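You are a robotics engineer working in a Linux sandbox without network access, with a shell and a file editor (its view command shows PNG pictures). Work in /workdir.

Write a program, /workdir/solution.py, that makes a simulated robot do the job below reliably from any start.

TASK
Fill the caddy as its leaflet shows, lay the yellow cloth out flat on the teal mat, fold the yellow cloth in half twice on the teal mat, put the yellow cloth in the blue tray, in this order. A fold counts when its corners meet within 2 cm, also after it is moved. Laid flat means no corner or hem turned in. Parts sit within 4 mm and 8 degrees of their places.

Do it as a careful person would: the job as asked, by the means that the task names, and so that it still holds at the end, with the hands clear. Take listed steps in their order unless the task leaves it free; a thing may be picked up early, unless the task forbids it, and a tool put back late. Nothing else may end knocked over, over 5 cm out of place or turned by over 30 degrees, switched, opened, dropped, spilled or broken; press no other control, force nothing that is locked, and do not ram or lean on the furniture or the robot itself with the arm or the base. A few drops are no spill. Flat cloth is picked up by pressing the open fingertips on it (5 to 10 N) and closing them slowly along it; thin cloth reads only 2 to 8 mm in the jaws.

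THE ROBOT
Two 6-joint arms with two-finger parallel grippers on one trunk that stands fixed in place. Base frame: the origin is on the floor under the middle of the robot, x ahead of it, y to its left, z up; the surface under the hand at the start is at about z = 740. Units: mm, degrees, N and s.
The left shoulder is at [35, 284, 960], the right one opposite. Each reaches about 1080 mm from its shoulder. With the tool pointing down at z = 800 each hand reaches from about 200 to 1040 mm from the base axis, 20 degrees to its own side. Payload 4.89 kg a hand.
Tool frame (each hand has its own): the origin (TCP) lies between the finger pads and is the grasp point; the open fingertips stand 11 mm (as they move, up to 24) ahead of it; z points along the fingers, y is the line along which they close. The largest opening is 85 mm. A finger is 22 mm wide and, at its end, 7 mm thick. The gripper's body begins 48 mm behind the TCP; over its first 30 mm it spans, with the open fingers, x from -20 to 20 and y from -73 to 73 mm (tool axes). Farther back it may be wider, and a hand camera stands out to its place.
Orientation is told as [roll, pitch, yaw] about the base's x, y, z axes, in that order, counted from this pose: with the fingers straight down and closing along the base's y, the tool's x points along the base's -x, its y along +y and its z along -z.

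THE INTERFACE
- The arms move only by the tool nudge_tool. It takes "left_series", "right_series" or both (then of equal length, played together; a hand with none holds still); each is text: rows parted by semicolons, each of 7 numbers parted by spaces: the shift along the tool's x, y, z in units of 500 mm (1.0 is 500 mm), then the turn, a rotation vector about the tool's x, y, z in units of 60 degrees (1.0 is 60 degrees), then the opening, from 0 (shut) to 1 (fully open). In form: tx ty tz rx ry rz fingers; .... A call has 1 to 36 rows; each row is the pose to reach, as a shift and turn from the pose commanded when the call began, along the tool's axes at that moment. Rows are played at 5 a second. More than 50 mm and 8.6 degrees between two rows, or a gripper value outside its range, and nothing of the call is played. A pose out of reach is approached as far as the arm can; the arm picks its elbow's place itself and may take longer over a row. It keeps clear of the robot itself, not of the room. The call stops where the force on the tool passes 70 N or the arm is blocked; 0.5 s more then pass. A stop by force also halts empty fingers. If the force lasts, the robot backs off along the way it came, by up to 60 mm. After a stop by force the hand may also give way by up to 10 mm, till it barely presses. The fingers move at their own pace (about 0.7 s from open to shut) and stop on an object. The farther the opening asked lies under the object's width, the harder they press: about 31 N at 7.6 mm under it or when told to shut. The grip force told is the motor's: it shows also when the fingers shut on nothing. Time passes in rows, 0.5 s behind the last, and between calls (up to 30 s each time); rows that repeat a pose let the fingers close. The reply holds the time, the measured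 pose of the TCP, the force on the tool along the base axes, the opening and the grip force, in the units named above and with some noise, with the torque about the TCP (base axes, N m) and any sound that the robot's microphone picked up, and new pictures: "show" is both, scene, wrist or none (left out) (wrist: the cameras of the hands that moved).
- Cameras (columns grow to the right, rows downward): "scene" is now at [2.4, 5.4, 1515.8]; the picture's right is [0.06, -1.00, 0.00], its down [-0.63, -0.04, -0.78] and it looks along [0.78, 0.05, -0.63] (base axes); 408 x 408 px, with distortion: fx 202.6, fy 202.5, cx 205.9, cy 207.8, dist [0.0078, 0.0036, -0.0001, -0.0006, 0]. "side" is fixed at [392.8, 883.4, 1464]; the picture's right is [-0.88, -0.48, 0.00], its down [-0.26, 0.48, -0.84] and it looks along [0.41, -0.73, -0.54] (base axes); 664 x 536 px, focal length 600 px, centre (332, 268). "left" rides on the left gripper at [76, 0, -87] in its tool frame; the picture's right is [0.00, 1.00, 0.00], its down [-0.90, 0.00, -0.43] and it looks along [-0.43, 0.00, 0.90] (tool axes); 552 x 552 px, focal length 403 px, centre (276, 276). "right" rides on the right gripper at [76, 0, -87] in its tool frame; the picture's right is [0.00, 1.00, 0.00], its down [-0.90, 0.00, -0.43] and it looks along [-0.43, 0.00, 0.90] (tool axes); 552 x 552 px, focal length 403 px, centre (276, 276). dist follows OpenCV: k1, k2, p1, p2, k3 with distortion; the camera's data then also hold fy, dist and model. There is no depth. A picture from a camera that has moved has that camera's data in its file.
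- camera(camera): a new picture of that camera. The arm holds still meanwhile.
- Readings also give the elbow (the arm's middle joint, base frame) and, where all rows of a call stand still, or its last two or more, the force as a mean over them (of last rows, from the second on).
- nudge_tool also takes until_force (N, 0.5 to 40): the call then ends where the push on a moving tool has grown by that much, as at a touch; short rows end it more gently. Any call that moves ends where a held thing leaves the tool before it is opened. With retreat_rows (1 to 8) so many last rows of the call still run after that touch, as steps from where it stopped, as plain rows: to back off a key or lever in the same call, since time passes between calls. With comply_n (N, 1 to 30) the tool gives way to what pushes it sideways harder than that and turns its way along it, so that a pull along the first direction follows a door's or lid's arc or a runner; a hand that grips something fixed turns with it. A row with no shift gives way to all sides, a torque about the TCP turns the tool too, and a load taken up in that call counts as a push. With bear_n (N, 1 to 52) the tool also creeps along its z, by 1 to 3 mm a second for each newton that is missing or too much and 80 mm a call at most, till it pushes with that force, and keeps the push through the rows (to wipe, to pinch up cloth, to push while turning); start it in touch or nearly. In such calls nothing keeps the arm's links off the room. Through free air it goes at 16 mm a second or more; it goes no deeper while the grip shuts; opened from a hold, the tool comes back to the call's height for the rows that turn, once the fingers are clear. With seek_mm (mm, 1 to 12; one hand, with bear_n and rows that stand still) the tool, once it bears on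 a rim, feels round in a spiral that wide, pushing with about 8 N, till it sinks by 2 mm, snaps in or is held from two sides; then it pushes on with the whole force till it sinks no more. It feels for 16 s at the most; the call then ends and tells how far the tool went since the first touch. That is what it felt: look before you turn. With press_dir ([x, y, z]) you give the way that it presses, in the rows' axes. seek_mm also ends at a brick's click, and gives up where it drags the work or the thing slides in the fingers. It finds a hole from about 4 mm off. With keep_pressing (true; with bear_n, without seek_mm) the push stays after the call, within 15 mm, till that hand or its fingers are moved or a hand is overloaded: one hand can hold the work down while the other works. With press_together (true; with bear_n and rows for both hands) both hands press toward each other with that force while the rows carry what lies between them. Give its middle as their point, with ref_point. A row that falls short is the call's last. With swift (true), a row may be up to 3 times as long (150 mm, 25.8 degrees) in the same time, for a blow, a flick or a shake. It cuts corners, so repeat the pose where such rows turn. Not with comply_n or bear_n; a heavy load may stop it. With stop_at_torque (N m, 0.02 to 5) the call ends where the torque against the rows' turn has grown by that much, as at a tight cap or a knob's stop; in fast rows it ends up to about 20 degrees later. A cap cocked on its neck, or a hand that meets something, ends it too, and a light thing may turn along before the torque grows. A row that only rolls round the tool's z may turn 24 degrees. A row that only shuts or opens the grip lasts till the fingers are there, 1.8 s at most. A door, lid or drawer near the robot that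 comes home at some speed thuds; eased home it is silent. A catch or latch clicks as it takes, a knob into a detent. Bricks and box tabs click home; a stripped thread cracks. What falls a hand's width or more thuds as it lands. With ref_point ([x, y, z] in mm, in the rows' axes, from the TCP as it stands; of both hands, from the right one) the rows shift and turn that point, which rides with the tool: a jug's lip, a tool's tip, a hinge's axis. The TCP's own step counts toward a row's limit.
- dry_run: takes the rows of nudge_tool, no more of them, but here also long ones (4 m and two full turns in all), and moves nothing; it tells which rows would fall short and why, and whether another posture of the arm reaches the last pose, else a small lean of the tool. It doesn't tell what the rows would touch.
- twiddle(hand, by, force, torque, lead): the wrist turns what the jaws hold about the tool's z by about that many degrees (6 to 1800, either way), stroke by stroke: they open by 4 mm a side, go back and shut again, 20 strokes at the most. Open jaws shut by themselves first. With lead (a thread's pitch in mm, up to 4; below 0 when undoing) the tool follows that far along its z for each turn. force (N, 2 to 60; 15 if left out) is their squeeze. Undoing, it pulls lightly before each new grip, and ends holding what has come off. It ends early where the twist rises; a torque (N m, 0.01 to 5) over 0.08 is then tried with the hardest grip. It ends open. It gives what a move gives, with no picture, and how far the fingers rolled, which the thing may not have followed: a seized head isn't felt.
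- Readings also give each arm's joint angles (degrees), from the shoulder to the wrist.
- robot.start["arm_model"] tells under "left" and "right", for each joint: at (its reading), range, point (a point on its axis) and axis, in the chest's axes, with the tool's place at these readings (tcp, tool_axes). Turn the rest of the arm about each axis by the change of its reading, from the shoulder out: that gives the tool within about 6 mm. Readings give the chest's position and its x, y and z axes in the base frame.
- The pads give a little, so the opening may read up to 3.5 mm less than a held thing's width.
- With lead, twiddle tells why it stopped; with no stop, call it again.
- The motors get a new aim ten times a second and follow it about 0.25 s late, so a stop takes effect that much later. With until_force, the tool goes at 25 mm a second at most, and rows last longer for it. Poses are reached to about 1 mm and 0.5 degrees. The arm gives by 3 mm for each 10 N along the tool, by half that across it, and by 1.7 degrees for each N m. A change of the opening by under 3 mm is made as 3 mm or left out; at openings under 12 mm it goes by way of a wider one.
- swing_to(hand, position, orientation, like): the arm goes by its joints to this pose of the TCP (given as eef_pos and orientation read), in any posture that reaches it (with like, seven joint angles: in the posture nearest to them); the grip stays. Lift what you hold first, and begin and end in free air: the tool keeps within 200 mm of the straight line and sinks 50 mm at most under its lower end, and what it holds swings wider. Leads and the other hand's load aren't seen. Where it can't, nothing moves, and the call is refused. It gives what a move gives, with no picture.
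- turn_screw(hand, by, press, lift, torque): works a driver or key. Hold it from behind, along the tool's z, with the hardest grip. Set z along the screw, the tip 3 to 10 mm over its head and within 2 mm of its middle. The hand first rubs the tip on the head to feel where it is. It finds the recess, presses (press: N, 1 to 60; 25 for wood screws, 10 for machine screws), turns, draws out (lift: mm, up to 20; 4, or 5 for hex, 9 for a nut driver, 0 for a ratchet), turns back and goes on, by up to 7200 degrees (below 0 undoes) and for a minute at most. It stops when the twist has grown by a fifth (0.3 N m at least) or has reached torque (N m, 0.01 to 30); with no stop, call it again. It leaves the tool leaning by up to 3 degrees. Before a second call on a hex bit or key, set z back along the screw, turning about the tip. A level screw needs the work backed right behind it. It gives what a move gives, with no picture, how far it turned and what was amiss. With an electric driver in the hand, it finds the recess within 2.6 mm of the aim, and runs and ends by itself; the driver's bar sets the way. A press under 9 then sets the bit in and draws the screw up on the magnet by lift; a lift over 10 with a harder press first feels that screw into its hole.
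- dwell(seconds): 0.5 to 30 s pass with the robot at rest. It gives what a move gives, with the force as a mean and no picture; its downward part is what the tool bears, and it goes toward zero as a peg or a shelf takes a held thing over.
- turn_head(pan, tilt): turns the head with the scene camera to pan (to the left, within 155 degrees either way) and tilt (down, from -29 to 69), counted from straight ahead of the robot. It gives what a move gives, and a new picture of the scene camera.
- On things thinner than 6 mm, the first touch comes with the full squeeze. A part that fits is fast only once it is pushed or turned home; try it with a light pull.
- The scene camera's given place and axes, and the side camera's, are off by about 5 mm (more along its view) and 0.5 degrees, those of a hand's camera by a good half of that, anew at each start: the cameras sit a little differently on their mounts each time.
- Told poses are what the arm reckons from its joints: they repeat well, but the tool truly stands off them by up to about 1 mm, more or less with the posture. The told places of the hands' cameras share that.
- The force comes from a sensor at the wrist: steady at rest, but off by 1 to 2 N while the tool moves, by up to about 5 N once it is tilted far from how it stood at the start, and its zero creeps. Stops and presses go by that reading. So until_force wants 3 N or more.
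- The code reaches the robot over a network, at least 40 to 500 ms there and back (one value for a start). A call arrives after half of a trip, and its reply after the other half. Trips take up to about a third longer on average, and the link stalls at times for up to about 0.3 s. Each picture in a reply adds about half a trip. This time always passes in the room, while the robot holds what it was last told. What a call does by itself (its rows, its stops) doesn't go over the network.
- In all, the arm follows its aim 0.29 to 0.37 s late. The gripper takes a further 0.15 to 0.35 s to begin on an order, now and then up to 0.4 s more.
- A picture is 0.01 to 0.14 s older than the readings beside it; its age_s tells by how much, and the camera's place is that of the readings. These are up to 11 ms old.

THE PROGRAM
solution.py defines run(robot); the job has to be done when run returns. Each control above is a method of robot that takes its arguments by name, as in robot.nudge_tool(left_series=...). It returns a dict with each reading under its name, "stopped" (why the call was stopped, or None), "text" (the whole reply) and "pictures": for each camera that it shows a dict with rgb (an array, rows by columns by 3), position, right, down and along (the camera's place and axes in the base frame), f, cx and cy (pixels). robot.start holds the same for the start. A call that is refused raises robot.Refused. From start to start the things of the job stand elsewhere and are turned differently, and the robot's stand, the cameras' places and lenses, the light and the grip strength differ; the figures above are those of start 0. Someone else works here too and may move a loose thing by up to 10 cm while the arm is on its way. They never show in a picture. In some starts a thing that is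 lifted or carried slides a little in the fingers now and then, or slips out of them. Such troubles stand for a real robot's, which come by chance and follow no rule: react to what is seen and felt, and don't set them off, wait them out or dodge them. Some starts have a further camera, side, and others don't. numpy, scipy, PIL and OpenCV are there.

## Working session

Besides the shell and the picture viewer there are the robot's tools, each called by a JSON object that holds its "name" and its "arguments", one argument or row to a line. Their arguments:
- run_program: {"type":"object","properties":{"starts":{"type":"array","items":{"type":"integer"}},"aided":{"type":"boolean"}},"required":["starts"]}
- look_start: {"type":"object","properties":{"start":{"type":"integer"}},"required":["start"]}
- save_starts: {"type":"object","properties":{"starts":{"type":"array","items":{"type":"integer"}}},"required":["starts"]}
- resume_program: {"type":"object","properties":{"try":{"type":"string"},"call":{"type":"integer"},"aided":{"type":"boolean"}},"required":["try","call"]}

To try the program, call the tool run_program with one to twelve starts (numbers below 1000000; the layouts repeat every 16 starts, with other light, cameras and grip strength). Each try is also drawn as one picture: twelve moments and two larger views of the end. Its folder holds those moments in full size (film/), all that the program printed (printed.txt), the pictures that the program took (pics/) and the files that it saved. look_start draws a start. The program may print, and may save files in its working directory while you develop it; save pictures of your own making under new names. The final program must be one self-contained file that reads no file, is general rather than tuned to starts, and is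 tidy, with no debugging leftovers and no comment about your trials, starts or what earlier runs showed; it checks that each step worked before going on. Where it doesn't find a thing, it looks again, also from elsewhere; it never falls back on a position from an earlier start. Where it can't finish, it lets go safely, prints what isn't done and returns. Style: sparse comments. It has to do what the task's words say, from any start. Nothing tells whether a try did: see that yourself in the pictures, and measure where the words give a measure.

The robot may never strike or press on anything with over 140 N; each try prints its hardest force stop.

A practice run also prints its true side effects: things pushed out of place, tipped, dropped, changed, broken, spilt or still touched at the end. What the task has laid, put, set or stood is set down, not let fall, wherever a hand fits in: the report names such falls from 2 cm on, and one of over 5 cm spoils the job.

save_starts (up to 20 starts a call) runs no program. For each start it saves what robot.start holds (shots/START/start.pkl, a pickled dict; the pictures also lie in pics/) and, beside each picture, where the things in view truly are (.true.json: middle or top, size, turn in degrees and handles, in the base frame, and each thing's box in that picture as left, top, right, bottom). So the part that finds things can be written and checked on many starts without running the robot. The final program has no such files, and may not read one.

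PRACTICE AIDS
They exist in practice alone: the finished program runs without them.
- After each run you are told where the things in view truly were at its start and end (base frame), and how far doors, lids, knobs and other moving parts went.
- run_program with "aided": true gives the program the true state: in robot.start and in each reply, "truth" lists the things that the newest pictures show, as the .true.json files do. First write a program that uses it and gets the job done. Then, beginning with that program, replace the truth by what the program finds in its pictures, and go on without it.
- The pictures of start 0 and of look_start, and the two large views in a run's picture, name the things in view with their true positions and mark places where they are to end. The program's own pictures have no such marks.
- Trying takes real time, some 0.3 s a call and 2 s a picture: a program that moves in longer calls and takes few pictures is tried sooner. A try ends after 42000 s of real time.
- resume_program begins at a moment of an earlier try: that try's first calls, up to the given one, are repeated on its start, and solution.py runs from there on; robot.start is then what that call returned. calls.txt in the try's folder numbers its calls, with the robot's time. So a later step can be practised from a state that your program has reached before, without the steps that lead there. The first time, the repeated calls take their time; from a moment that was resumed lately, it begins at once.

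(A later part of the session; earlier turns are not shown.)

```bash
cd /workdir && cat src/a_base.py src/b_view.py
```

```text
"""Fills the pouring caddy, then spreads the yellow cloth, folds it twice and lays it in the tray."""
import copy
import functools
import itertools

import cv2
import numpy as np
from scipy import ndimage
from scipy.optimize import least_squares
from scipy.spatial.transform import Rotation

UP = np.array([0.0, 0.0, 1.0])
TOOL_DOWN = np.diag([-1.0, 1.0, -1.0])
HANDS = ("left", "right")


class Trouble(Exception):
    """A step that cannot be finished."""


class Setback(Exception):
    """A step on the cloth that went wrong and can be begun again."""


# ---------------------------------------------------------------- geometry

def norm(v):
    return float(np.linalg.norm(v))


def unit(v):
    return np.asarray(v, float) / max(norm(v), 1e-9)


def wrap(angle, period=360.0):
    return (angle + period / 2) % period - period / 2


def heading(v):
    return float(np.degrees(np.arctan2(v[1], v[0])))


def toward(angle):
    return np.array([np.cos(np.radians(angle)), np.sin(np.radians(angle))])


def left_of(v):
    return np.array([-v[1], v[0]])


def at(xy, z):
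    return np.array([xy[0], xy[1], z], float)


def turn(axis, angle):
    return Rotation.from_rotvec(unit(axis) * np.radians(angle)).as_matrix()


def spin(angle):
    c, s = toward(angle)
    return np.array([[c, -s, 0.0], [s, c, 0.0], [0.0, 0.0, 1.0]])


def pose_of(position, yaw=0.0, lean=0.0, bank=0.0):
    """A tool pose. A positive lean points the fingers along yaw, away from the hand's camera."""
    return np.array([*position, yaw, lean, bank], float)


def axes_of(pose):
    return Rotation.from_euler("xyz", [pose[5], -pose[4], pose[3]], degrees=True).as_matrix() @ TOOL_DOWN


def pose_with(position, axes):
    bank, pitch, yaw = Rotation.from_matrix(axes @ TOOL_DOWN).as_euler("xyz", degrees=True)
    return pose_of(position, yaw, -pitch, bank)


def shifted(pose, shift):
    return np.r_[pose[:3] + np.asarray(shift, float), pose[3:]]


def backed(pose, by):
    return shifted(pose, -by * axes_of(pose)[:, 2])


def at_height(pose, z):
    return np.r_[pose[:2], z, pose[3:]]


def stand(xy, z, yaw=0.0):
    """Where a thing is: the middle of its foot, its yaw, and its tilt about the base's x and y."""
    return np.array([xy[0], xy[1], z, yaw, 0.0, 0.0], float)


def tilt_of(where):
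    return Rotation.from_rotvec([where[4], where[5], 0.0], degrees=True).as_matrix()


def placed(points, where):
    return np.asarray(points, float) @ (tilt_of(where) @ spin(where[3])).T + where[:3]


def own_axes(points, where):
    return (np.asarray(points, float)[..., :2] - where[:2]) @ spin(where[3])[:2, :2]


def circle(radius, z, n=36, centre=(0.0, 0.0)):
    a = np.arange(n) * 2 * np.pi / n
    return np.c_[centre[0] + radius * np.cos(a), centre[1] + radius * np.sin(a), np.full(n, float(z))]


def oblong(length, width, z, n=48, power=4.0, centre=(0.0, 0.0)):
    a = (np.arange(n) + 0.5) * 2 * np.pi / n
    c, s = np.cos(a) * length ** 0.7, np.sin(a) * width ** 0.7
    k = (np.abs(2 * c / length) ** power + np.abs(2 * s / width) ** power) ** (-1 / power)
    return np.c_[centre[0] + c * k, centre[1] + s * k, np.full(n, float(z))]


def rectangle(length, width, z, n=1, margin=0.0):
    corners = np.array([[1, 1], [-1, 1], [-1, -1], [1, -1], [1, 1]]) * [length / 2, width / 2]
    shares = np.linspace(margin, 1 - margin, n, endpoint=margin > 0)[:, None]
    xy = np.vstack([a + shares * (b - a) for a, b in zip(corners, corners[1:])])
    return np.c_[xy, np.full(len(xy), float(z))]


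def disc(inner, outer, z):
    return np.vstack([circle(r, z, int(2 * r) + 4) for r in np.linspace(inner, outer, int((outer - inner) / 3) + 2)])


def sheet_of(length, width, z, n=14):
    x, y = np.meshgrid(np.linspace(-0.5, 0.5, n) * length, np.linspace(-0.5, 0.5, n) * width)
    return np.c_[x.ravel(), y.ravel(), np.full(n * n, float(z))]


# ---------------------------------------------------------------- the gripper's shape

WIDE = 85.0
CAMERA = np.array([76.0, 0.0, -87.0])
CAMERA_TILT = 25.5
CAMERA_AXES = turn([0, 1, 0], -CAMERA_TILT) @ spin(90.0)


def tip_ahead(gap):
    """How far the fingertips stand ahead of the TCP."""
    return 24.4 - 57 * (1 - np.sqrt(1 - ((gap / 2 - 5) / 58.5) ** 2))


def gripper_blocks(gap):
    """Corner points, in tool axes, of the convex pieces of the fingers and the body."""
    tip, face = tip_ahead(gap), gap / 2
    pad = [(11, face, tip), (11, face + 7, tip), (11, face, tip - 38), (11, face + 14, tip - 38)]
    link = [(14, face - 1, tip - 39), (14, face + 16, tip - 30), (19, face + 27, tip - 56),
            (19, 0.45 * face + 54, -80), (19, 5, -90)]
    body = [(20, -2, -50), (20, 30, -50), (34, -2, -84), (20, 36, -84)]
    return [np.array([(x * sx, y * sy, z) for x, y, z in piece for sx in (-1, 1)], float)
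            for piece in (pad, link, body) for sy in (-1, 1)]


# ---------------------------------------------------------------- pictures

HUES = {"teal": (178, 18, 0.35), "blue": (215, 16, 0.4), "purple": (296, 22, 0.4),
        "pink": (344, 18, 0.22), "wood": (31, 13, 0.38)}


def ramp(value, low, high):
    return np.clip((value - low) / (high - low), 0.0, 1.0)


def white_gains(picture):
    """Gains that turn the table top a neutral light grey."""
    pixels = np.asarray(picture["rgb"], float).reshape(-1, 3)
    plain = pixels[(np.ptp(pixels, axis=1) < 0.2 * pixels.max(1)) & (pixels.max(1) > 125)]
    return 200.0 / np.median(plain, 0) if len(plain) > 500 else np.ones(3)


class View:
    """A picture with its camera. mount corrects the told place: a turn in degrees, then a shift."""

    def __init__(self, picture, gains=(1, 1, 1), mount=None, gap=None):
        self.rgb = np.asarray(picture["rgb"], np.float32) * np.asarray(gains, np.float32)
        u, _, v = np.linalg.svd(np.column_stack([picture[k] for k in ("right", "down", "along")]))
        self.told_axes, self.told_place = u @ v, np.array(picture["position"], float)
        self.focal = np.array([picture["f"], picture.get("fy", picture["f"])])
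        self.centre = np.array([picture["cx"], picture["cy"]]) - 0.5
        self.remount(np.zeros(6) if mount is None else mount)
        self.smooth = cv2.GaussianBlur(self.rgb, (0, 0), 0.8)
        self.clear = np.ones(self.rgb.shape[:2], np.float32)
        self.maps = {}
        if gap is not None:
            for block in gripper_blocks(gap):
                pixels = self.project((block - CAMERA) @ CAMERA_AXES @ self.told_axes.T + self.told_place)
                cv2.fillConvexPoly(self.clear, cv2.convexHull(pixels.astype(np.int32)), 0)
            self.clear = cv2.erode(self.clear, np.ones((25, 25) if mount is None else (9, 9)))

    def remount(self, mount):
        self.place = self.told_place + self.told_axes @ mount[3:]
        self.axes = self.told_axes @ Rotation.from_rotvec(mount[:3], degrees=True).as_matrix()

    def project(self, points):
        local = (np.asarray(points, float) - self.place) @ self.axes
        return local[..., :2] / np.maximum(local[..., 2:], 1.0) * self.focal + self.centre

    def rays(self, pixels):
        flat = (np.asarray(pixels, float) - self.centre) / self.focal
        return np.concatenate([flat, np.ones_like(flat[..., :1])], -1) @ self.axes.T

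    def on_plane(self, pixels, z):
        rays = self.rays(pixels)
        return self.place + rays * (z - self.place[2]) / np.minimum(rays[..., 2:], -1e-3)

    def sample(self, image, pixels):
        grid = np.clip(np.asarray(pixels, np.float32), -1e4, 1e4)
        if grid.ndim == 2:
            return self.sample(image, grid[None])[0]
        return cv2.remap(image, grid, None, cv2.INTER_LINEAR)

    def colour(self, name):
        """How much each pixel is of this colour, from 0 to 1."""
        if not self.maps:
            hue, saturation, value = cv2.split(cv2.cvtColor(self.smooth / 255, cv2.COLOR_RGB2HSV))
            for key, (middle, width, least) in HUES.items():
                self.maps[key] = (ramp(np.abs(wrap(hue - middle)), width + 4, width - 4)
                                  * ramp(saturation, least - 0.06, least + 0.06) * ramp(value, 0.1, 0.18))
            red, green, blue = cv2.split(self.smooth)
            self.maps["yellow"] = (ramp((np.minimum(red, green) - blue) / (red + green + blue + 30), 0.07, 0.13)
                                   * ramp(green / (red + 1), 0.66, 0.72))
            plain = ramp(saturation, 0.26, 0.18)
            self.maps["white"] = plain * ramp(value, 0.52, 0.64)
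            self.maps["pale"] = ramp(saturation, 0.34, 0.22) * ramp(value, 0.2, 0.3)
            self.maps["grey"] = plain * ramp(value, 0.6, 0.5)
            self.maps["shade"] = self.maps["pale"] * ramp(value, 0.72, 0.55)
            self.maps["black"] = ramp(value, 0.36, 0.27) * ramp(saturation, 0.6, 0.4)
            slope = np.hypot(*np.gradient(cv2.GaussianBlur(self.smooth[..., :2].mean(2), (0, 0), 0.8)))
            self.maps["edge"] = ramp(cv2.dilate(slope, np.ones((3, 3))), 1.5, 6.0)
        return self.maps[name]

    def shows(self, name, points):
        """The mean of a colour over those of the points that are in sight, and their share."""
        pixels = self.project(points)
        seen = self.sample(self.clear, pixels) > 0.9
        return float(self.sample(self.colour(name), pixels)[seen].mean()) if seen.any() else 0.0, seen.mean()


# ---------------------------------------------------------------- fitting known shapes

X, Y, Z, YAW, TILT_X, TILT_Y = np.eye(6)


def outline(points, change, foot=None):
    """An edge, anticlockwise from above, with the colour change to its outer side and the foot of its wall."""
    along = np.roll(points, -1, 0) - np.roll(points, 1, 0)
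    along /= np.linalg.norm(along, axis=1, keepdims=True)
    return np.hstack([points, points if foot is None else foot, along, np.tile(unit(change), (len(points), 1))])


def facing(edge, angle, within):
    """The stretch of an edge that lies toward this angle from the thing's middle."""
    return edge[np.abs(wrap(np.degrees(np.arctan2(edge[:, 1], edge[:, 0])) - angle)) <= within]


class Shape:
    """A thing's looks: patches (colour, weight, points at one height) to find it by, outlines to measure it by."""

    def __init__(self, patches, outlines, period=None, cell=2.0):
        self.patches, self.cell = patches, cell
        self.top, self.foot, self.along, self.change = np.hsplit(np.vstack(outlines), 4)
        self.yaws = np.arange(0.0, period, 5.0) if period else [0.0]
        self.free = [X, Y, YAW] if period else [X, Y]

    def candidates(self, views, centre, span, allowed=None, count=3):
        """The places where the patches match best, each with a score of up to 1."""
        cell = self.cell
        margin = int(max(np.linalg.norm(p[:, :2], axis=1).max() for _, _, p in self.patches) / cell) + 2
        steps = np.arange(-int(span / cell) - margin, int(span / cell) + margin + 1) * cell
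        ground = np.stack(np.meshgrid(centre[0] + steps, centre[1] + steps), -1)
        layers = []
        for name, weight, points in self.patches:
            places = np.dstack([ground, np.full(ground.shape[:2], centre[2] + points[0, 2])])
            pixels = [view.project(places) for view in views]
            total = sum(v.sample(v.colour(name) * v.clear, p) for v, p in zip(views, pixels))
            seen = sum(v.sample(v.clear, p) for v, p in zip(views, pixels))
            layers.append((weight * (total + 0.003) / (seen + 0.01)).astype(np.float32))
        ground = ground[margin:-margin, margin:-margin]
        best, best_yaw = np.full(ground.shape[:2], -9.0), np.zeros(ground.shape[:2])
        for yaw in self.yaws:
            score = 0.0
            for layer, (_, _, points) in zip(layers, self.patches):
                kernel = np.zeros((2 * margin + 1,) * 2, np.float32)
                spots = np.rint((points @ spin(yaw).T)[:, :2] / cell).astype(int) + margin
                np.add.at(kernel, (spots[:, 1], spots[:, 0]), 1 / len(spots))
                score = score + cv2.matchTemplate(layer, kernel, cv2.TM_CCORR)
            best_yaw[score > best] = yaw
            best = np.maximum(best, score)
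        if allowed is not None:
            best[~allowed(ground)] = -9.0
        for _ in range(count):
            k = np.unravel_index(np.argmax(best), best.shape)
            yield stand(ground[k], centre[2], best_yaw[k]), best[k] / sum(w for _, w, _ in self.patches if w > 0)
            best[np.linalg.norm(ground - ground[k], axis=2) < 6 * cell] = -9.0

    def measure(self, view, where, reach):
        """Finds each outline point's edge in the picture, at most reach pixels from where it is expected."""
        top = view.project(placed(self.top, where))
        along = view.project(placed(self.top + self.along, where)) - top
        normals = along[:, ::-1] * [-1, 1] / np.maximum(np.linalg.norm(along, axis=1, keepdims=True), 1e-6)
        wall_seen = ((view.project(placed(self.foot, where)) - top) * normals).sum(1) > 0
        points = np.where(wall_seen[:, None], self.foot, self.top)
        pixels = view.project(placed(points, where))
        steps = np.arange(-reach - 1, reach + 1.1, 0.5)
        lines = pixels[:, None] + steps[:, None] * normals[:, None]
        colours = view.sample(view.smooth, lines)
        rise = colours[:, 2:] - colours[:, :-2]
        slope = np.where(self.change.any(1)[:, None], np.einsum("nkc,nc->nk", rise, self.change),
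                         np.linalg.norm(rise, axis=2))
        peaks = (slope[:, 1:-1] >= slope[:, :-2]) & (slope[:, 1:-1] > slope[:, 2:])
        k = np.argmax(slope[:, 1:-1] * peaks * (1 - 0.5 * (steps[2:-2] / reach) ** 2), 1) + 1
        n = np.arange(len(k))
        before, peak, after = slope[n, k - 1], slope[n, k], slope[n, k + 1]
        offset = steps[k + 1] + 0.25 * np.clip((before - after) / np.minimum(before - 2 * peak + after, -1e-6), -1, 1)
        seen = view.sample(view.clear, lines).min(1) > 0.9
        weights = seen * peaks[n, k - 1] * ramp(peak, 3.0, 25.0)
        return points, pixels + offset[:, None] * normals, normals, weights, seen, offset

    @staticmethod
    def errors(view, where, measured):
        points, spots, normals, weights = measured[:4]
        return ((view.project(placed(points, where)) - spots) * normals).sum(1) * np.sqrt(weights)

    def support(self, view, where):
        """The share of the outline in sight that lies on a clear edge, and the share that is in sight."""
        weights, seen, offset = self.measure(view, where, 3)[3:]
        return float(((np.abs(offset) < 1.5) & (weights > 0.1)).sum() / max(seen.sum(), 1)), float(seen.mean())

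    def fit(self, views, where, free=None, reaches=(9, 5, 3, 2), firm=0.03):
        """Moves the shape along the free directions onto its edges; firm holds it to where it was."""
        free = np.array(self.free if free is None else free)
        step = np.zeros(len(free))
        for reach in reaches:
            measured = [self.measure(view, where + step @ free, reach) for view in views]

            def errors(x):
                e = np.concatenate([self.errors(v, where + x @ free, m) for v, m in zip(views, measured)]) * 4 / reach
                return np.r_[np.sign(e) * np.sqrt(np.log1p(e * e)) * reach / 4, firm * x]

            step = least_squares(errors, step, ftol=1e-4).x
        return where + step @ free

    def calibrate(self, views, where, height_doubt):
        """How a hand's camera sits on its mount, from several views of this thing; also where the thing is."""
        doubt = np.array([0.4, 0.4, 0.4, 3.0, 3.0, 3.0, height_doubt])
        measured = [self.measure(v, self.fit([v], where, [X, Y, Z, YAW], (14, 9, 5, 3)), 3) for v in views]

        def errors(x):
            for view in views:
                view.remount(x[:6])
            own = [self.errors(view, stand(x[6:8], x[8], x[9]), m) for view, m in zip(views, measured)]
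            return np.concatenate(own + [2.0 * np.r_[x[:6], x[8] - where[2]] / doubt])

        x = least_squares(errors, np.r_[np.zeros(6), where[:4]], loss="soft_l1", f_scale=1.5).x
        errors(x)
        return x[:6], stand(x[6:8], x[8], x[9])


# ---------------------------------------------------------------- the things of the job

DARKER, LIGHTER, ANY = (-1, -1, -1), (1, 1, 1), (0, 0, 0)
MAT_SIDE, MAT_HEIGHT, TRAY_SIDE, TRAY_FLOOR, TRAY_RIM, CADDY_FLOOR = 380.0, 2.0, 220.0, 4.0, 22.0, 12.0
SIDES = {"pink": -1, "white": 1}
RINGS = {"pot": (86.0, -47.0, 20.5, 24.9, 21.0), "cup": (78.0, 42.0, 23.3, 27.7, 24.0), "rod": (24.0, 50.0, 4.9, 9.3, 44.0)}
MOULD_SEAT = (0.0, -47.0)


def ring_points(colour):
    return np.vstack([circle((inner + outer) / 2, 22, 30, (SIDES[colour] * x, y))
                      for x, y, inner, outer, _ in (RINGS["pot"], RINGS["cup"])])


def well(x):
    a = np.arange(30) * 2 * np.pi / 30
    return np.c_[x + 13.0 * np.cos(a) * (1 + 0.19 * np.sin(a)), 16.0 * np.sin(a) - 0.5, np.full(30, 16.0)]


def pot_shape(colour):
    return Shape([(colour, 1.0, disc(0, 13, 41)), ("black", 1.0, disc(17, 19, 41)), ("black", -1.0, disc(0, 13, 41))],
                 [outline(circle(15.1, 41, 48), DARKER)])


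def cup_shape(colour):
    inside = [("pink", 2.0, disc(0, 25, 62)), ("pink", -0.5, disc(32, 35, 62))] if colour == "pink" else [
        ("pale", 1.0, disc(0, 25, 62)), ("shade", 0.5, disc(0, 22, 62)), ("black", -1.0, disc(10, 25, 62)),
        ("shade", -0.3, disc(32, 35, 62))]
    return Shape(inside + [("edge", 1.0, circle(27, 62, 60)), ("edge", -0.4, circle(20, 62, 40))],
                 [outline(circle(27.8, 62, 64), ANY, circle(22.0, 0.5, 64)),
                  outline(circle(26.2, 62, 64), LIGHTER)])


MAT = Shape([("teal", 1.0, sheet_of(360, 360, 0)), ("teal", 1.0, rectangle(366, 366, 0, 30)),
             ("teal", -1.0, rectangle(396, 396, 0, 30))],
            [outline(rectangle(MAT_SIDE, MAT_SIDE, MAT_HEIGHT, 40, 0.02), (1, 0.3, 0.3))], period=90, cell=5.0)
TRAY = Shape([("blue", 1.0, sheet_of(200, 200, TRAY_RIM)), ("blue", 1.0, rectangle(208, 208, TRAY_RIM, 20)),
              ("blue", -1.0, rectangle(244, 244, TRAY_RIM, 20))],
             [outline(rectangle(TRAY_SIDE, TRAY_SIDE, TRAY_RIM - 1, 20, 0.1), (1, 0.3, -0.8),
                      rectangle(TRAY_SIDE - 2, TRAY_SIDE - 2, 1, 20, 0.1))], period=90, cell=4.0)
CADDY = Shape([("grey", 1.0, rectangle(218, 158, CADDY_FLOOR, 20)), ("grey", 1.0, sheet_of(200, 20, CADDY_FLOOR)),
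               ("grey", -1.0, rectangle(250, 190, CADDY_FLOOR, 20)), ("pink", 1.0, ring_points("pink")),
               ("white", 0.5, ring_points("white")), ("purple", 1.0, oblong(109, 53, 14, centre=MOULD_SEAT))],
              [outline(circle(r, z, 36 if r > 10 else 16, (side * x, y)), change) for side in (-1, 1)
               for x, y, inner, outer, z in RINGS.values() for r, change in ((inner, LIGHTER), (outer, DARKER))],
              period=360, cell=2.5)
BLOCK = Shape([("wood", 1.0, sheet_of(92, 42, 35)), ("wood", -0.7, rectangle(116, 66, 35, 14))],
              [outline(rectangle(100, 50, 35, 20, 0.06), (0, 0.5, 1), rectangle(100, 50, 0, 20, 0.06))], period=180)
MOULD = Shape([("purple", 1.0, sheet_of(90, 36, 16)), ("purple", -0.7, oblong(116, 61, 16))],
              [outline(oblong(100.5, 45.2, 16, 72), (-1, 1, -0.2), oblong(102, 47, 1, 72))], period=180)
WELLS = Shape([], [outline(well(x), (1, 0, 1)) for x in (-31, 0, 31)])



def held_shape(kind, gap):
    """A part as the hand's camera sees it from the part's -x side."""
    if kind == "mould":
        rim = outline(oblong(101.7, 45.2, 15, 240), ANY, oblong(103.4, 47, 0, 240))
        edges = [outline(well(x) - 0.5 * UP, (1, 0, 1)) for x in (-31, 0, 31)] + [facing(rim, a, 12) for a in (0, 180)]
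    elif kind == "pot":
        edges = [outline(circle(15.1, 41, 40), DARKER), facing(outline(circle(21, 29.5, 60), LIGHTER), 180, 60),
                 facing(outline(circle(20, 0, 90), DARKER), 180, 50)]
    elif kind == "cup":
        squeezed = np.array([1.0, 1.0, 1.0]) + (55 - gap) * np.array([0.002, -0.012, 0.0])
        edges = [facing(outline(circle(26.3, 62, 90) * squeezed, LIGHTER), 180, 36),
                 facing(outline(circle(21.7, 0, 120) * squeezed, DARKER), 180, 44)]
    else:
        side = np.outer(np.arange(0, 30, 3), UP)
        edges = [facing(outline(circle(4.3, 0, 48), DARKER), 180, 50),
                 outline(side[::-1] + (0, 4.5, 0), DARKER)[1:-1], outline(side - (0, 4.5, 0), DARKER)[1:-1]]
    return Shape([], edges)


def ring_shape(kind):
    """The side of a ring that a part above it leaves in sight."""
    _, _, inner, outer, top = RINGS[kind]
    within, top = (180 if kind == "rod" else 70), top - CADDY_FLOOR
    return Shape([], [facing(outline(circle(inner, top, 72), LIGHTER), 180, within),
                      facing(outline(circle(outer, top, 72), DARKER), 180, within)])
```

```bash
cd /workdir && cat src/c_rig.py src/d_bench.py
```

```text
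# ---------------------------------------------------------------- arms

SHORT = "the arm falls short"


class Arm:
    """Closed-form reach of one arm, from the model that the robot gives."""

    def __init__(self, start, hand):
        model = start["arm_model"][hand]
        p = np.array(model["point"], float)
        across = np.array(model["axis"][1], float)
        self.base = p[0] + start["chest position"]
        self.length = sum(norm(v - across * (v @ across)) for v in (p[3] - p[1], p[4] - p[3]))
        self.offset = float((p[5] - p[0]) @ across)
        self.wrist = abs(float((p[6] - p[5]) @ model["axis"][5]))
        self.tool = abs(float((model["tcp"] - p[5]) @ model["axis"][6]))

    def bearing(self, position):
        w = np.asarray(position[:2]) - self.base[:2]
        return heading(w) - np.degrees(np.arcsin(np.clip(self.offset / max(norm(w), 1.0), -1, 1)))

    def solve(self, pose):
        """The arm's spare length, and the wrist's roll, at this pose."""
        axes = axes_of(pose)
        centre = pose[:3] - self.tool * axes[:, 2]
        out = at(toward(self.bearing(centre)), 0.0)
        across = np.cross(UP, out)
        link = unit(np.cross(axes[:, 2], across))
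        joint = centre - self.base - self.wrist * link
        roll = np.degrees(np.arctan2(np.cross(link, axes[:, 0]) @ axes[:, 2], -link @ axes[:, 0]))
        return self.length - np.hypot(joint @ out, joint[2]), roll

    def reaches(self, *poses, spare=6.0):
        return all(left >= spare and abs(roll) <= 166 for left, roll in map(self.solve, poses))

    def drawn_in(self, pose, by):
        return shifted(pose, at(-by * unit(pose[:2] - self.base[:2]), 0))

    def within(self, pose, spare):
        """The pose, drawn toward the shoulder till the arm has this much length to spare."""
        while self.solve(pose)[0] < spare and norm(pose[:2] - self.base[:2]) > 400:
            pose = self.drawn_in(pose, max(1.0, spare - self.solve(pose)[0]))
        return pose

    def unwound(self, pose):
        """The same pose, its yaw counted so that going straight to it stays in the wrist's range."""
        bearing = self.bearing(pose[:3] - self.tool * axes_of(pose)[:, 2])
        roll = self.solve(pose)[1]
        return np.r_[pose[:3], bearing + roll + wrap(pose[3] - bearing - roll), pose[4:]]


class Rig:
    """Moves the hands through poses given in the base frame."""

    def __init__(self, robot):
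        self.robot = robot
        self.reply = robot.start
        self.arms = {hand: Arm(robot.start, hand) for hand in HANDS}
        self.gaps = {hand: min(WIDE, self.gap(hand)) for hand in HANDS}
        self.mounts = {}
        self.gains = {name: white_gains(picture) for name, picture in robot.start["pictures"].items()}

    def pose(self, hand):
        roll, pitch, yaw = self.reply[hand + "_orientation"]
        return self.arms[hand].unwound(pose_of(self.reply[hand + "_eef_pos"], yaw, -pitch, roll))

    def gap(self, hand):
        return float(self.reply[hand + "_finger_gap"])

    def force(self, hand):
        return np.array(self.reply[hand + "_wrist_force"], float)

    def play(self, rows, **options):
        """Plays rows of (pose, gap) for one hand or both; returns why the robot stopped, if it did."""
        total, done = len(next(iter(rows.values()))), 0
        while done < total:
            origin = {hand: self.pose(hand) for hand in rows}
            count = min(36, total - done)
            while count > 1 and any(norm(r[done + count - 1][0][3:] - origin[h][3:]) > 165 for h, r in rows.items()):
                count -= 1
            series = {}
            for hand, own in rows.items():
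                axes = axes_of(origin[hand])
                lines = []
                for pose, gap in own[done:done + count]:
                    shift = axes.T @ (pose[:3] - origin[hand][:3]) / 500
                    rotation = Rotation.from_matrix(axes.T @ axes_of(pose)).as_rotvec(degrees=True) / 60
                    lines.append(" ".join(f"{v:.5f}" for v in (*shift, *rotation, np.clip(gap / WIDE, 0, 1))))
                    self.gaps[hand] = gap
                series[hand + "_series"] = ";".join(lines)
            try:
                self.reply = self.robot.nudge_tool(**series, **options)
            except self.robot.Refused as refusal:
                return str(refusal)
            done += count
            if self.reply["stopped"]:
                return self.reply["stopped"]
            if "bear_n" not in options and any(norm(self.pose(h)[:3] - r[done - 1][0][:3]) > 14 for h, r in rows.items()):
                return SHORT
        return None

    def move(self, paths, step=36.0, gaps=None, settle=1, **options):
        """Moves through the poses of each hand's path, leg by leg, the hands keeping time."""
        here = {hand: self.pose(hand) for hand in paths}
        rows = {hand: [] for hand in paths}
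        gaps = {**self.gaps, **(gaps or {})}
        for leg in zip(*paths.values()):
            goal = {hand: self.arms[hand].unwound(pose) for hand, pose in zip(paths, leg)}
            n = int(max(max(norm(goal[h][:3] - here[h][:3]) / step,
                            np.abs(goal[h][3:] - here[h][3:]).sum() / 7.5) for h in paths)) + 1
            for hand in paths:
                between = [self.arms[hand].within(p, 4) for p in np.linspace(here[hand], goal[hand], n + 1)[1:-1]]
                rows[hand] += [(p, gaps[hand]) for p in between + [goal[hand]]]
            here = goal
        return self.play({hand: r + r[-1:] * settle for hand, r in rows.items()}, **options)

    def go(self, hand, *poses, gap=None, **options):
        return self.move({hand: poses}, gaps=None if gap is None else {hand: gap}, **options)

    def grip(self, gaps, rows=3, **options):
        """Takes the fingers evenly to these openings while the hands stand still."""
        return self.play({hand: [(self.pose(hand), g) for g in np.r_[np.linspace(self.gaps[hand], gap, rows + 1)[1:], gap]]
                          for hand, gap in gaps.items()}, **options)

    def view(self, camera, picture=None):
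        picture = picture or self.robot.camera(camera=camera)["pictures"][camera]
        gains = self.gains[camera] if camera in self.gains else white_gains(picture)
        return View(picture, gains, self.mounts.get(camera), self.gap(camera) if camera in HANDS else None)


# ---------------------------------------------------------------- the work bench

@functools.lru_cache(maxsize=None)
def hand_balls(gap):
    """Balls (x, y, z, radius) in tool axes that cover the hand and its camera."""
    points = np.vstack([(a + b) / 2 for block in gripper_blocks(gap)[:4]
                        for a, b in itertools.combinations_with_replacement(block, 2)])
    points = np.unique(np.rint(points), axis=0)
    return np.vstack([np.c_[points, np.zeros(len(points))], [0, 0, -95, 45], [0, 0, -160, 48],
                      [*(CAMERA + [5, 0, -15]), 32], [45, 0, -115, 22], [-50, 0, -125, 30]])


def eye_pose(target, distance, yaw, lean, above=6.0):
    """The tool pose whose camera sees the target at this distance, some degrees above the picture's middle."""
    axes = axes_of(pose_of((0, 0, 0), yaw, lean))
    along = axes @ turn([0, 1, 0], above - CAMERA_TILT) @ UP
    return pose_of(target - distance * along - axes @ CAMERA, yaw, lean)


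class Bench:
    """What is known of the table, and how to get about over it."""

    def __init__(self, robot):
        self.rig = Rig(robot)
        self.table = 740.0
        self.mat = self.caddy = self.block = self.tray = self.edge = None
        self.parts = [Part("mould", "purple")] + [Part(kind, colour) for kind in RINGS for colour in ("white", "pink")]
        self.holds = {}

    def on_mat(self, x, y, z=0.0):
        return placed([x, y, z], self.mat)

    def ground(self, xy):
        if self.caddy is not None and (np.abs(own_axes(xy, self.caddy)) < (115, 85)).all():
            return self.table + CADDY_FLOOR
        return self.table + MAT_HEIGHT * (np.abs(own_axes(xy, self.mat)).max() < MAT_SIDE / 2 + 12)

    def columns(self, skip=None):
        """What stands in the way, as upright cylinders (x, y, top, radius)."""
        found = [np.c_[placed(part.columns[:, :3], part.where), part.columns[:, 3]]
                 for part in self.parts if part.where is not None and part is not skip]
        if self.caddy is not None:
            rings = np.array([(side * x, y, z, r) for x, y, _, r, z in RINGS.values() for side in (-1, 1)])
            found.append(np.c_[placed(rings[:, :3], self.caddy), rings[:, 3]])
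            found.append(np.c_[placed(sheet_of(170, 110, CADDY_FLOOR + 4, 4), self.caddy), np.full(16, 38)])
        if self.block is not None:
            found.append(np.c_[placed([(x, 0, 35) for x in (-28, 0, 28)], self.block), np.full(3, 32)])
        if self.tray is not None:
            found.append(np.c_[placed(rectangle(212, 212, TRAY_RIM, 14), self.tray), np.full(56, 8)])
        return np.vstack(found + [[0, 0, 0, 0]])

    def clearance(self, poses, gap, skip=None, load=None):
        """The least room, at each pose, between the hand with its load and what stands on the table."""
        balls = hand_balls(round(gap))
        if load is not None:
            balls = np.vstack([balls, np.c_[load, np.zeros(len(load))]])
        columns, room = self.columns(skip), []
        for pose in poses:
            points = balls[:, :3] @ axes_of(pose).T + pose[:3]
            near = columns[(np.linalg.norm(columns[:, :2] - pose[:2], axis=1) < 260) | (columns[:, 3] == 0)]
            beside = np.linalg.norm(points[:, None, :2] - near[:, :2], axis=2) - near[:, 3]
            free = np.maximum(beside, points[:, None, 2] - near[:, 2]).min(1)
            if self.mat is not None:
                # The leaflet leans back behind the mat.
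                ahead, aside = (own_axes(points, self.mat) - (MAT_SIDE / 2 + 45, -110)).T
                free = np.minimum(free, np.maximum(0.9 * (0.45 * (points[:, 2] - self.table) - ahead), -aside))
            free = np.minimum(free, np.where(balls[:, 3] > 0, points[:, 2] - self.table, np.inf))
            room.append((free - balls[:, 3]).min())
        return np.array(room)

    def route(self, hand, goal, gap, skip=None, load=None):
        """The lowest of a few simple ways to the goal that stays in reach and clear of things."""
        arm = self.rig.arms[hand]
        start, goal = self.rig.pose(hand), arm.unwound(goal)
        need = min(14.0, self.clearance([start, goal], gap, skip, load).min() - 2)
        spare = min(4.0, arm.solve(start)[0] - 1)
        across = at(unit(spin(90)[:2, :2] @ (goal - start)[:2]), 0)
        lowest = min(start[2], goal[2])
        heights = [0.0, *np.arange(lowest + 20, max(lowest + 200, self.table + 300), 20)]
        detours = ((0, 0), (60, 0), (0, 70), (0, -70), (130, 0), (220, 0))
        for room, z, (inward, aside) in itertools.product((need, need - 10), heights, detours):
            ends = [at_height(p, max(p[2], z)) for p in (start, goal)]
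            ends = [p if arm.reaches(p, spare=spare) else arm.within(p, 8) for p in ends]
            vias = [shifted(arm.drawn_in(ends[0] + share * (ends[1] - ends[0]), inward), aside * across)
                    for share in (0.25, 0.75) if inward or aside]
            path = [start, ends[0], *vias, ends[1], goal]
            path = [b for a, b in zip(path, path[1:]) if norm(b - a) > 1e-6] or [goal]
            steps = [p for a, b in zip([start] + path, path) for p in np.linspace(a, b, int(norm(b - a) / 12) + 2)]
            if arm.reaches(*steps, spare=spare) and all(self.clearance([p], gap, skip, load)[0] >= room for p in steps):
                return path
        raise Trouble(f"no free way for the {hand} hand")

    def travel(self, hand, goal, gap=None, **options):
        """Takes a hand to the goal. One that holds a part keeps its grip."""
        hold = self.holds.get(hand)
        gap = self.rig.gaps[hand] if gap is None or hold else gap
        path = self.route(hand, goal, max(gap, self.rig.gap(hand)), hold and hold.part, hold and hold.load())
        return self.rig.go(hand, *path, gap=gap, **options)

    def park(self, hand):
        """Takes a hand out of the other's way and out of the pictures."""
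        arm = self.rig.arms[hand]
        side = np.sign(arm.base[1])
        y = side * np.clip(side * self.mat[1] + 420, 380, 620)
        goal = pose_of((540, y, self.table + 280), arm.bearing((540, y)))
        if norm(self.rig.pose(hand)[:3] - goal[:3]) > 30:
            self.travel(hand, goal, WIDE)

    def look(self, hand, xy, distance=330.0, roll=0.0, lean=0.0):
        """A picture of a place on the table, from as nearly this side and distance as the arm allows."""
        arm = self.rig.arms[hand]
        target, yaw = at(xy, self.table + 15), arm.bearing(xy) + roll
        tilts = [lean + more * np.sign(np.cos(np.radians(roll))) for more in (0, 7, 14, 21)]
        poses = [eye_pose(target, distance, yaw, tilt) for tilt in tilts]
        poses = [at_height(pose, max(pose[2], self.table + 150 + 90 * (hand in self.holds))) for pose in poses]
        pose = next((p for p in poses if arm.reaches(p, spare=15)), poses[-1])
        self.travel(hand, arm.within(pose, 15), WIDE, settle=2)
        return self.rig.view(hand)

    def spot(self, shape, views, xy, span, least, supported=0.55, allowed=None, z=None):
        """Where the pictures show this shape within span of xy, or None."""
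        best = (0.0, None)
        for view in views:
            for where, score in shape.candidates([view], at(xy, self.table if z is None else z), span, allowed):
                if score >= least:
                    where = shape.fit([view], where, reaches=(12, 7, 4, 2))
                    support, seen = shape.support(view, where)
                    if support > supported and seen > 0.45 and score * support * seen > best[0]:
                        best = (score * support * seen, where)
        return best[1]

    def search(self, name, finder, first, hands=HANDS):
        """Looks here and there over the table till the finder has its thing."""
        places = [(x, y) for y in (0, 220, 420, -220, -420, 620) for x in (-90, 90)]
        places = [self.on_mat(x, y)[:2] for x, y in places]
        for k, xy in enumerate([first, first] + sorted(places, key=lambda p: norm(p - first))):
            hand = max(hands, key=lambda h: 250 * (h == "left") - norm(xy - self.rig.arms[h].base[:2]))
            self.park(other(hand))
            found = finder(self.look(hand, xy, 340, roll=(0, 70, -40)[min(k, 2)]), xy)
            if found is not None:
                return found
        raise Trouble(f"the {name} is nowhere to be seen")

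    def find_mat(self):
        rig = self.rig
        views = [rig.view(name, picture) for name, picture in rig.robot.start["pictures"].items() if name != "side"]
        for pan in (0, 30, -30, None):
            where, score = next(MAT.candidates(views, np.array([800.0, 0.0, self.table]), 600))
            if score > 0.5:
                self.mat = stand(where, self.table, wrap(where[3], 90))
                return
            if pan is not None:
                views = [rig.view("scene", rig.robot.turn_head(pan=pan, tilt=42)["pictures"]["scene"])]
        raise Trouble("the teal mat is nowhere to be seen")

    def find_caddy(self, *hands):
        first = self.on_mat(50, 380)[:2] if self.caddy is None else self.caddy[:2]
        self.caddy = self.search("caddy", lambda view, xy: self.spot(CADDY, [view], xy, 200, 0.5, 0.4), first, hands or HANDS)

    def find_tray(self):
        first = self.on_mat(-90, -335)[:2] if self.tray is None else self.tray[:2]
        self.tray = self.search("blue tray", lambda view, xy: self.spot(TRAY, [view], xy, 200, 0.6), first, ["right"])

    def find_edge(self, views):
        """How far the table's near edge lies from the mat's middle."""
        steps = -MAT_SIDE / 2 - np.arange(6.0, 200.0)
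        grid = np.stack(np.meshgrid(steps, np.arange(-180.0, 180.0, 6.0), [0.0]), -1)[:, :, 0]
        found = []
        for view in views:
            pixels = view.project(placed(grid, self.mat))
            pale, seen = view.sample(view.colour("white"), pixels) > 0.5, view.sample(view.clear, pixels) > 0.9
            for row, shown in zip(pale, seen):
                k = np.argmin(row)
                if k > 5 and shown[:k + 8].all() and not row[k:k + 8].any() and own_axes(view.place, self.mat)[0] > steps[k] + 5:
                    found.append(steps[k] + 0.5)
        return float(np.median(found)) if len(found) >= 10 else None

    def survey(self):
        """Finds the fixtures and measures how the hands' cameras sit."""
        rig = self.rig
        self.find_mat()
        for _ in range(3):
            self.find_caddy()
            views = [self.look("left", self.caddy[:2], *how)
                     for how in ((225, 0, 0), (250, -75, -10), (270, -150, -20), (260, 110, -15))]
            mount, caddy = CADDY.calibrate(views, self.caddy, 1.0)
            if min(CADDY.support(view, caddy)[0] for view in views) > 0.8:
                break
        else:
            raise Trouble("the pictures of the caddy do not agree")
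        rig.mounts["left"], self.caddy, self.table = mount, caddy, caddy[2]
        self.park("left")
        self.mat[2] = self.table
        views = [self.look("right", self.on_mat(x, y)[:2], *how) for x, y, *how in
                 ((-20, -20, 400, 0, 0), (-110, -110, 230, -100, -15), (-20, -40, 380, 150, -20), (-100, -110, 240, 60, -15))]
        self.mat = MAT.fit(views[:1], self.mat, reaches=(30, 14, 7, 3))
        rig.mounts["right"], mat = MAT.calibrate(views, self.mat, 0.1)
        self.mat = stand(mat, self.table, mat[3])
        self.edge = self.find_edge(views)
        if self.edge is None:
            self.edge = self.search("table's edge", lambda view, _: self.find_edge([view]), self.on_mat(-MAT_SIDE / 2, 0)[:2])
        self.find_tray()
        return views


def other(hand):
    return HANDS[1 - HANDS.index(hand)]
```

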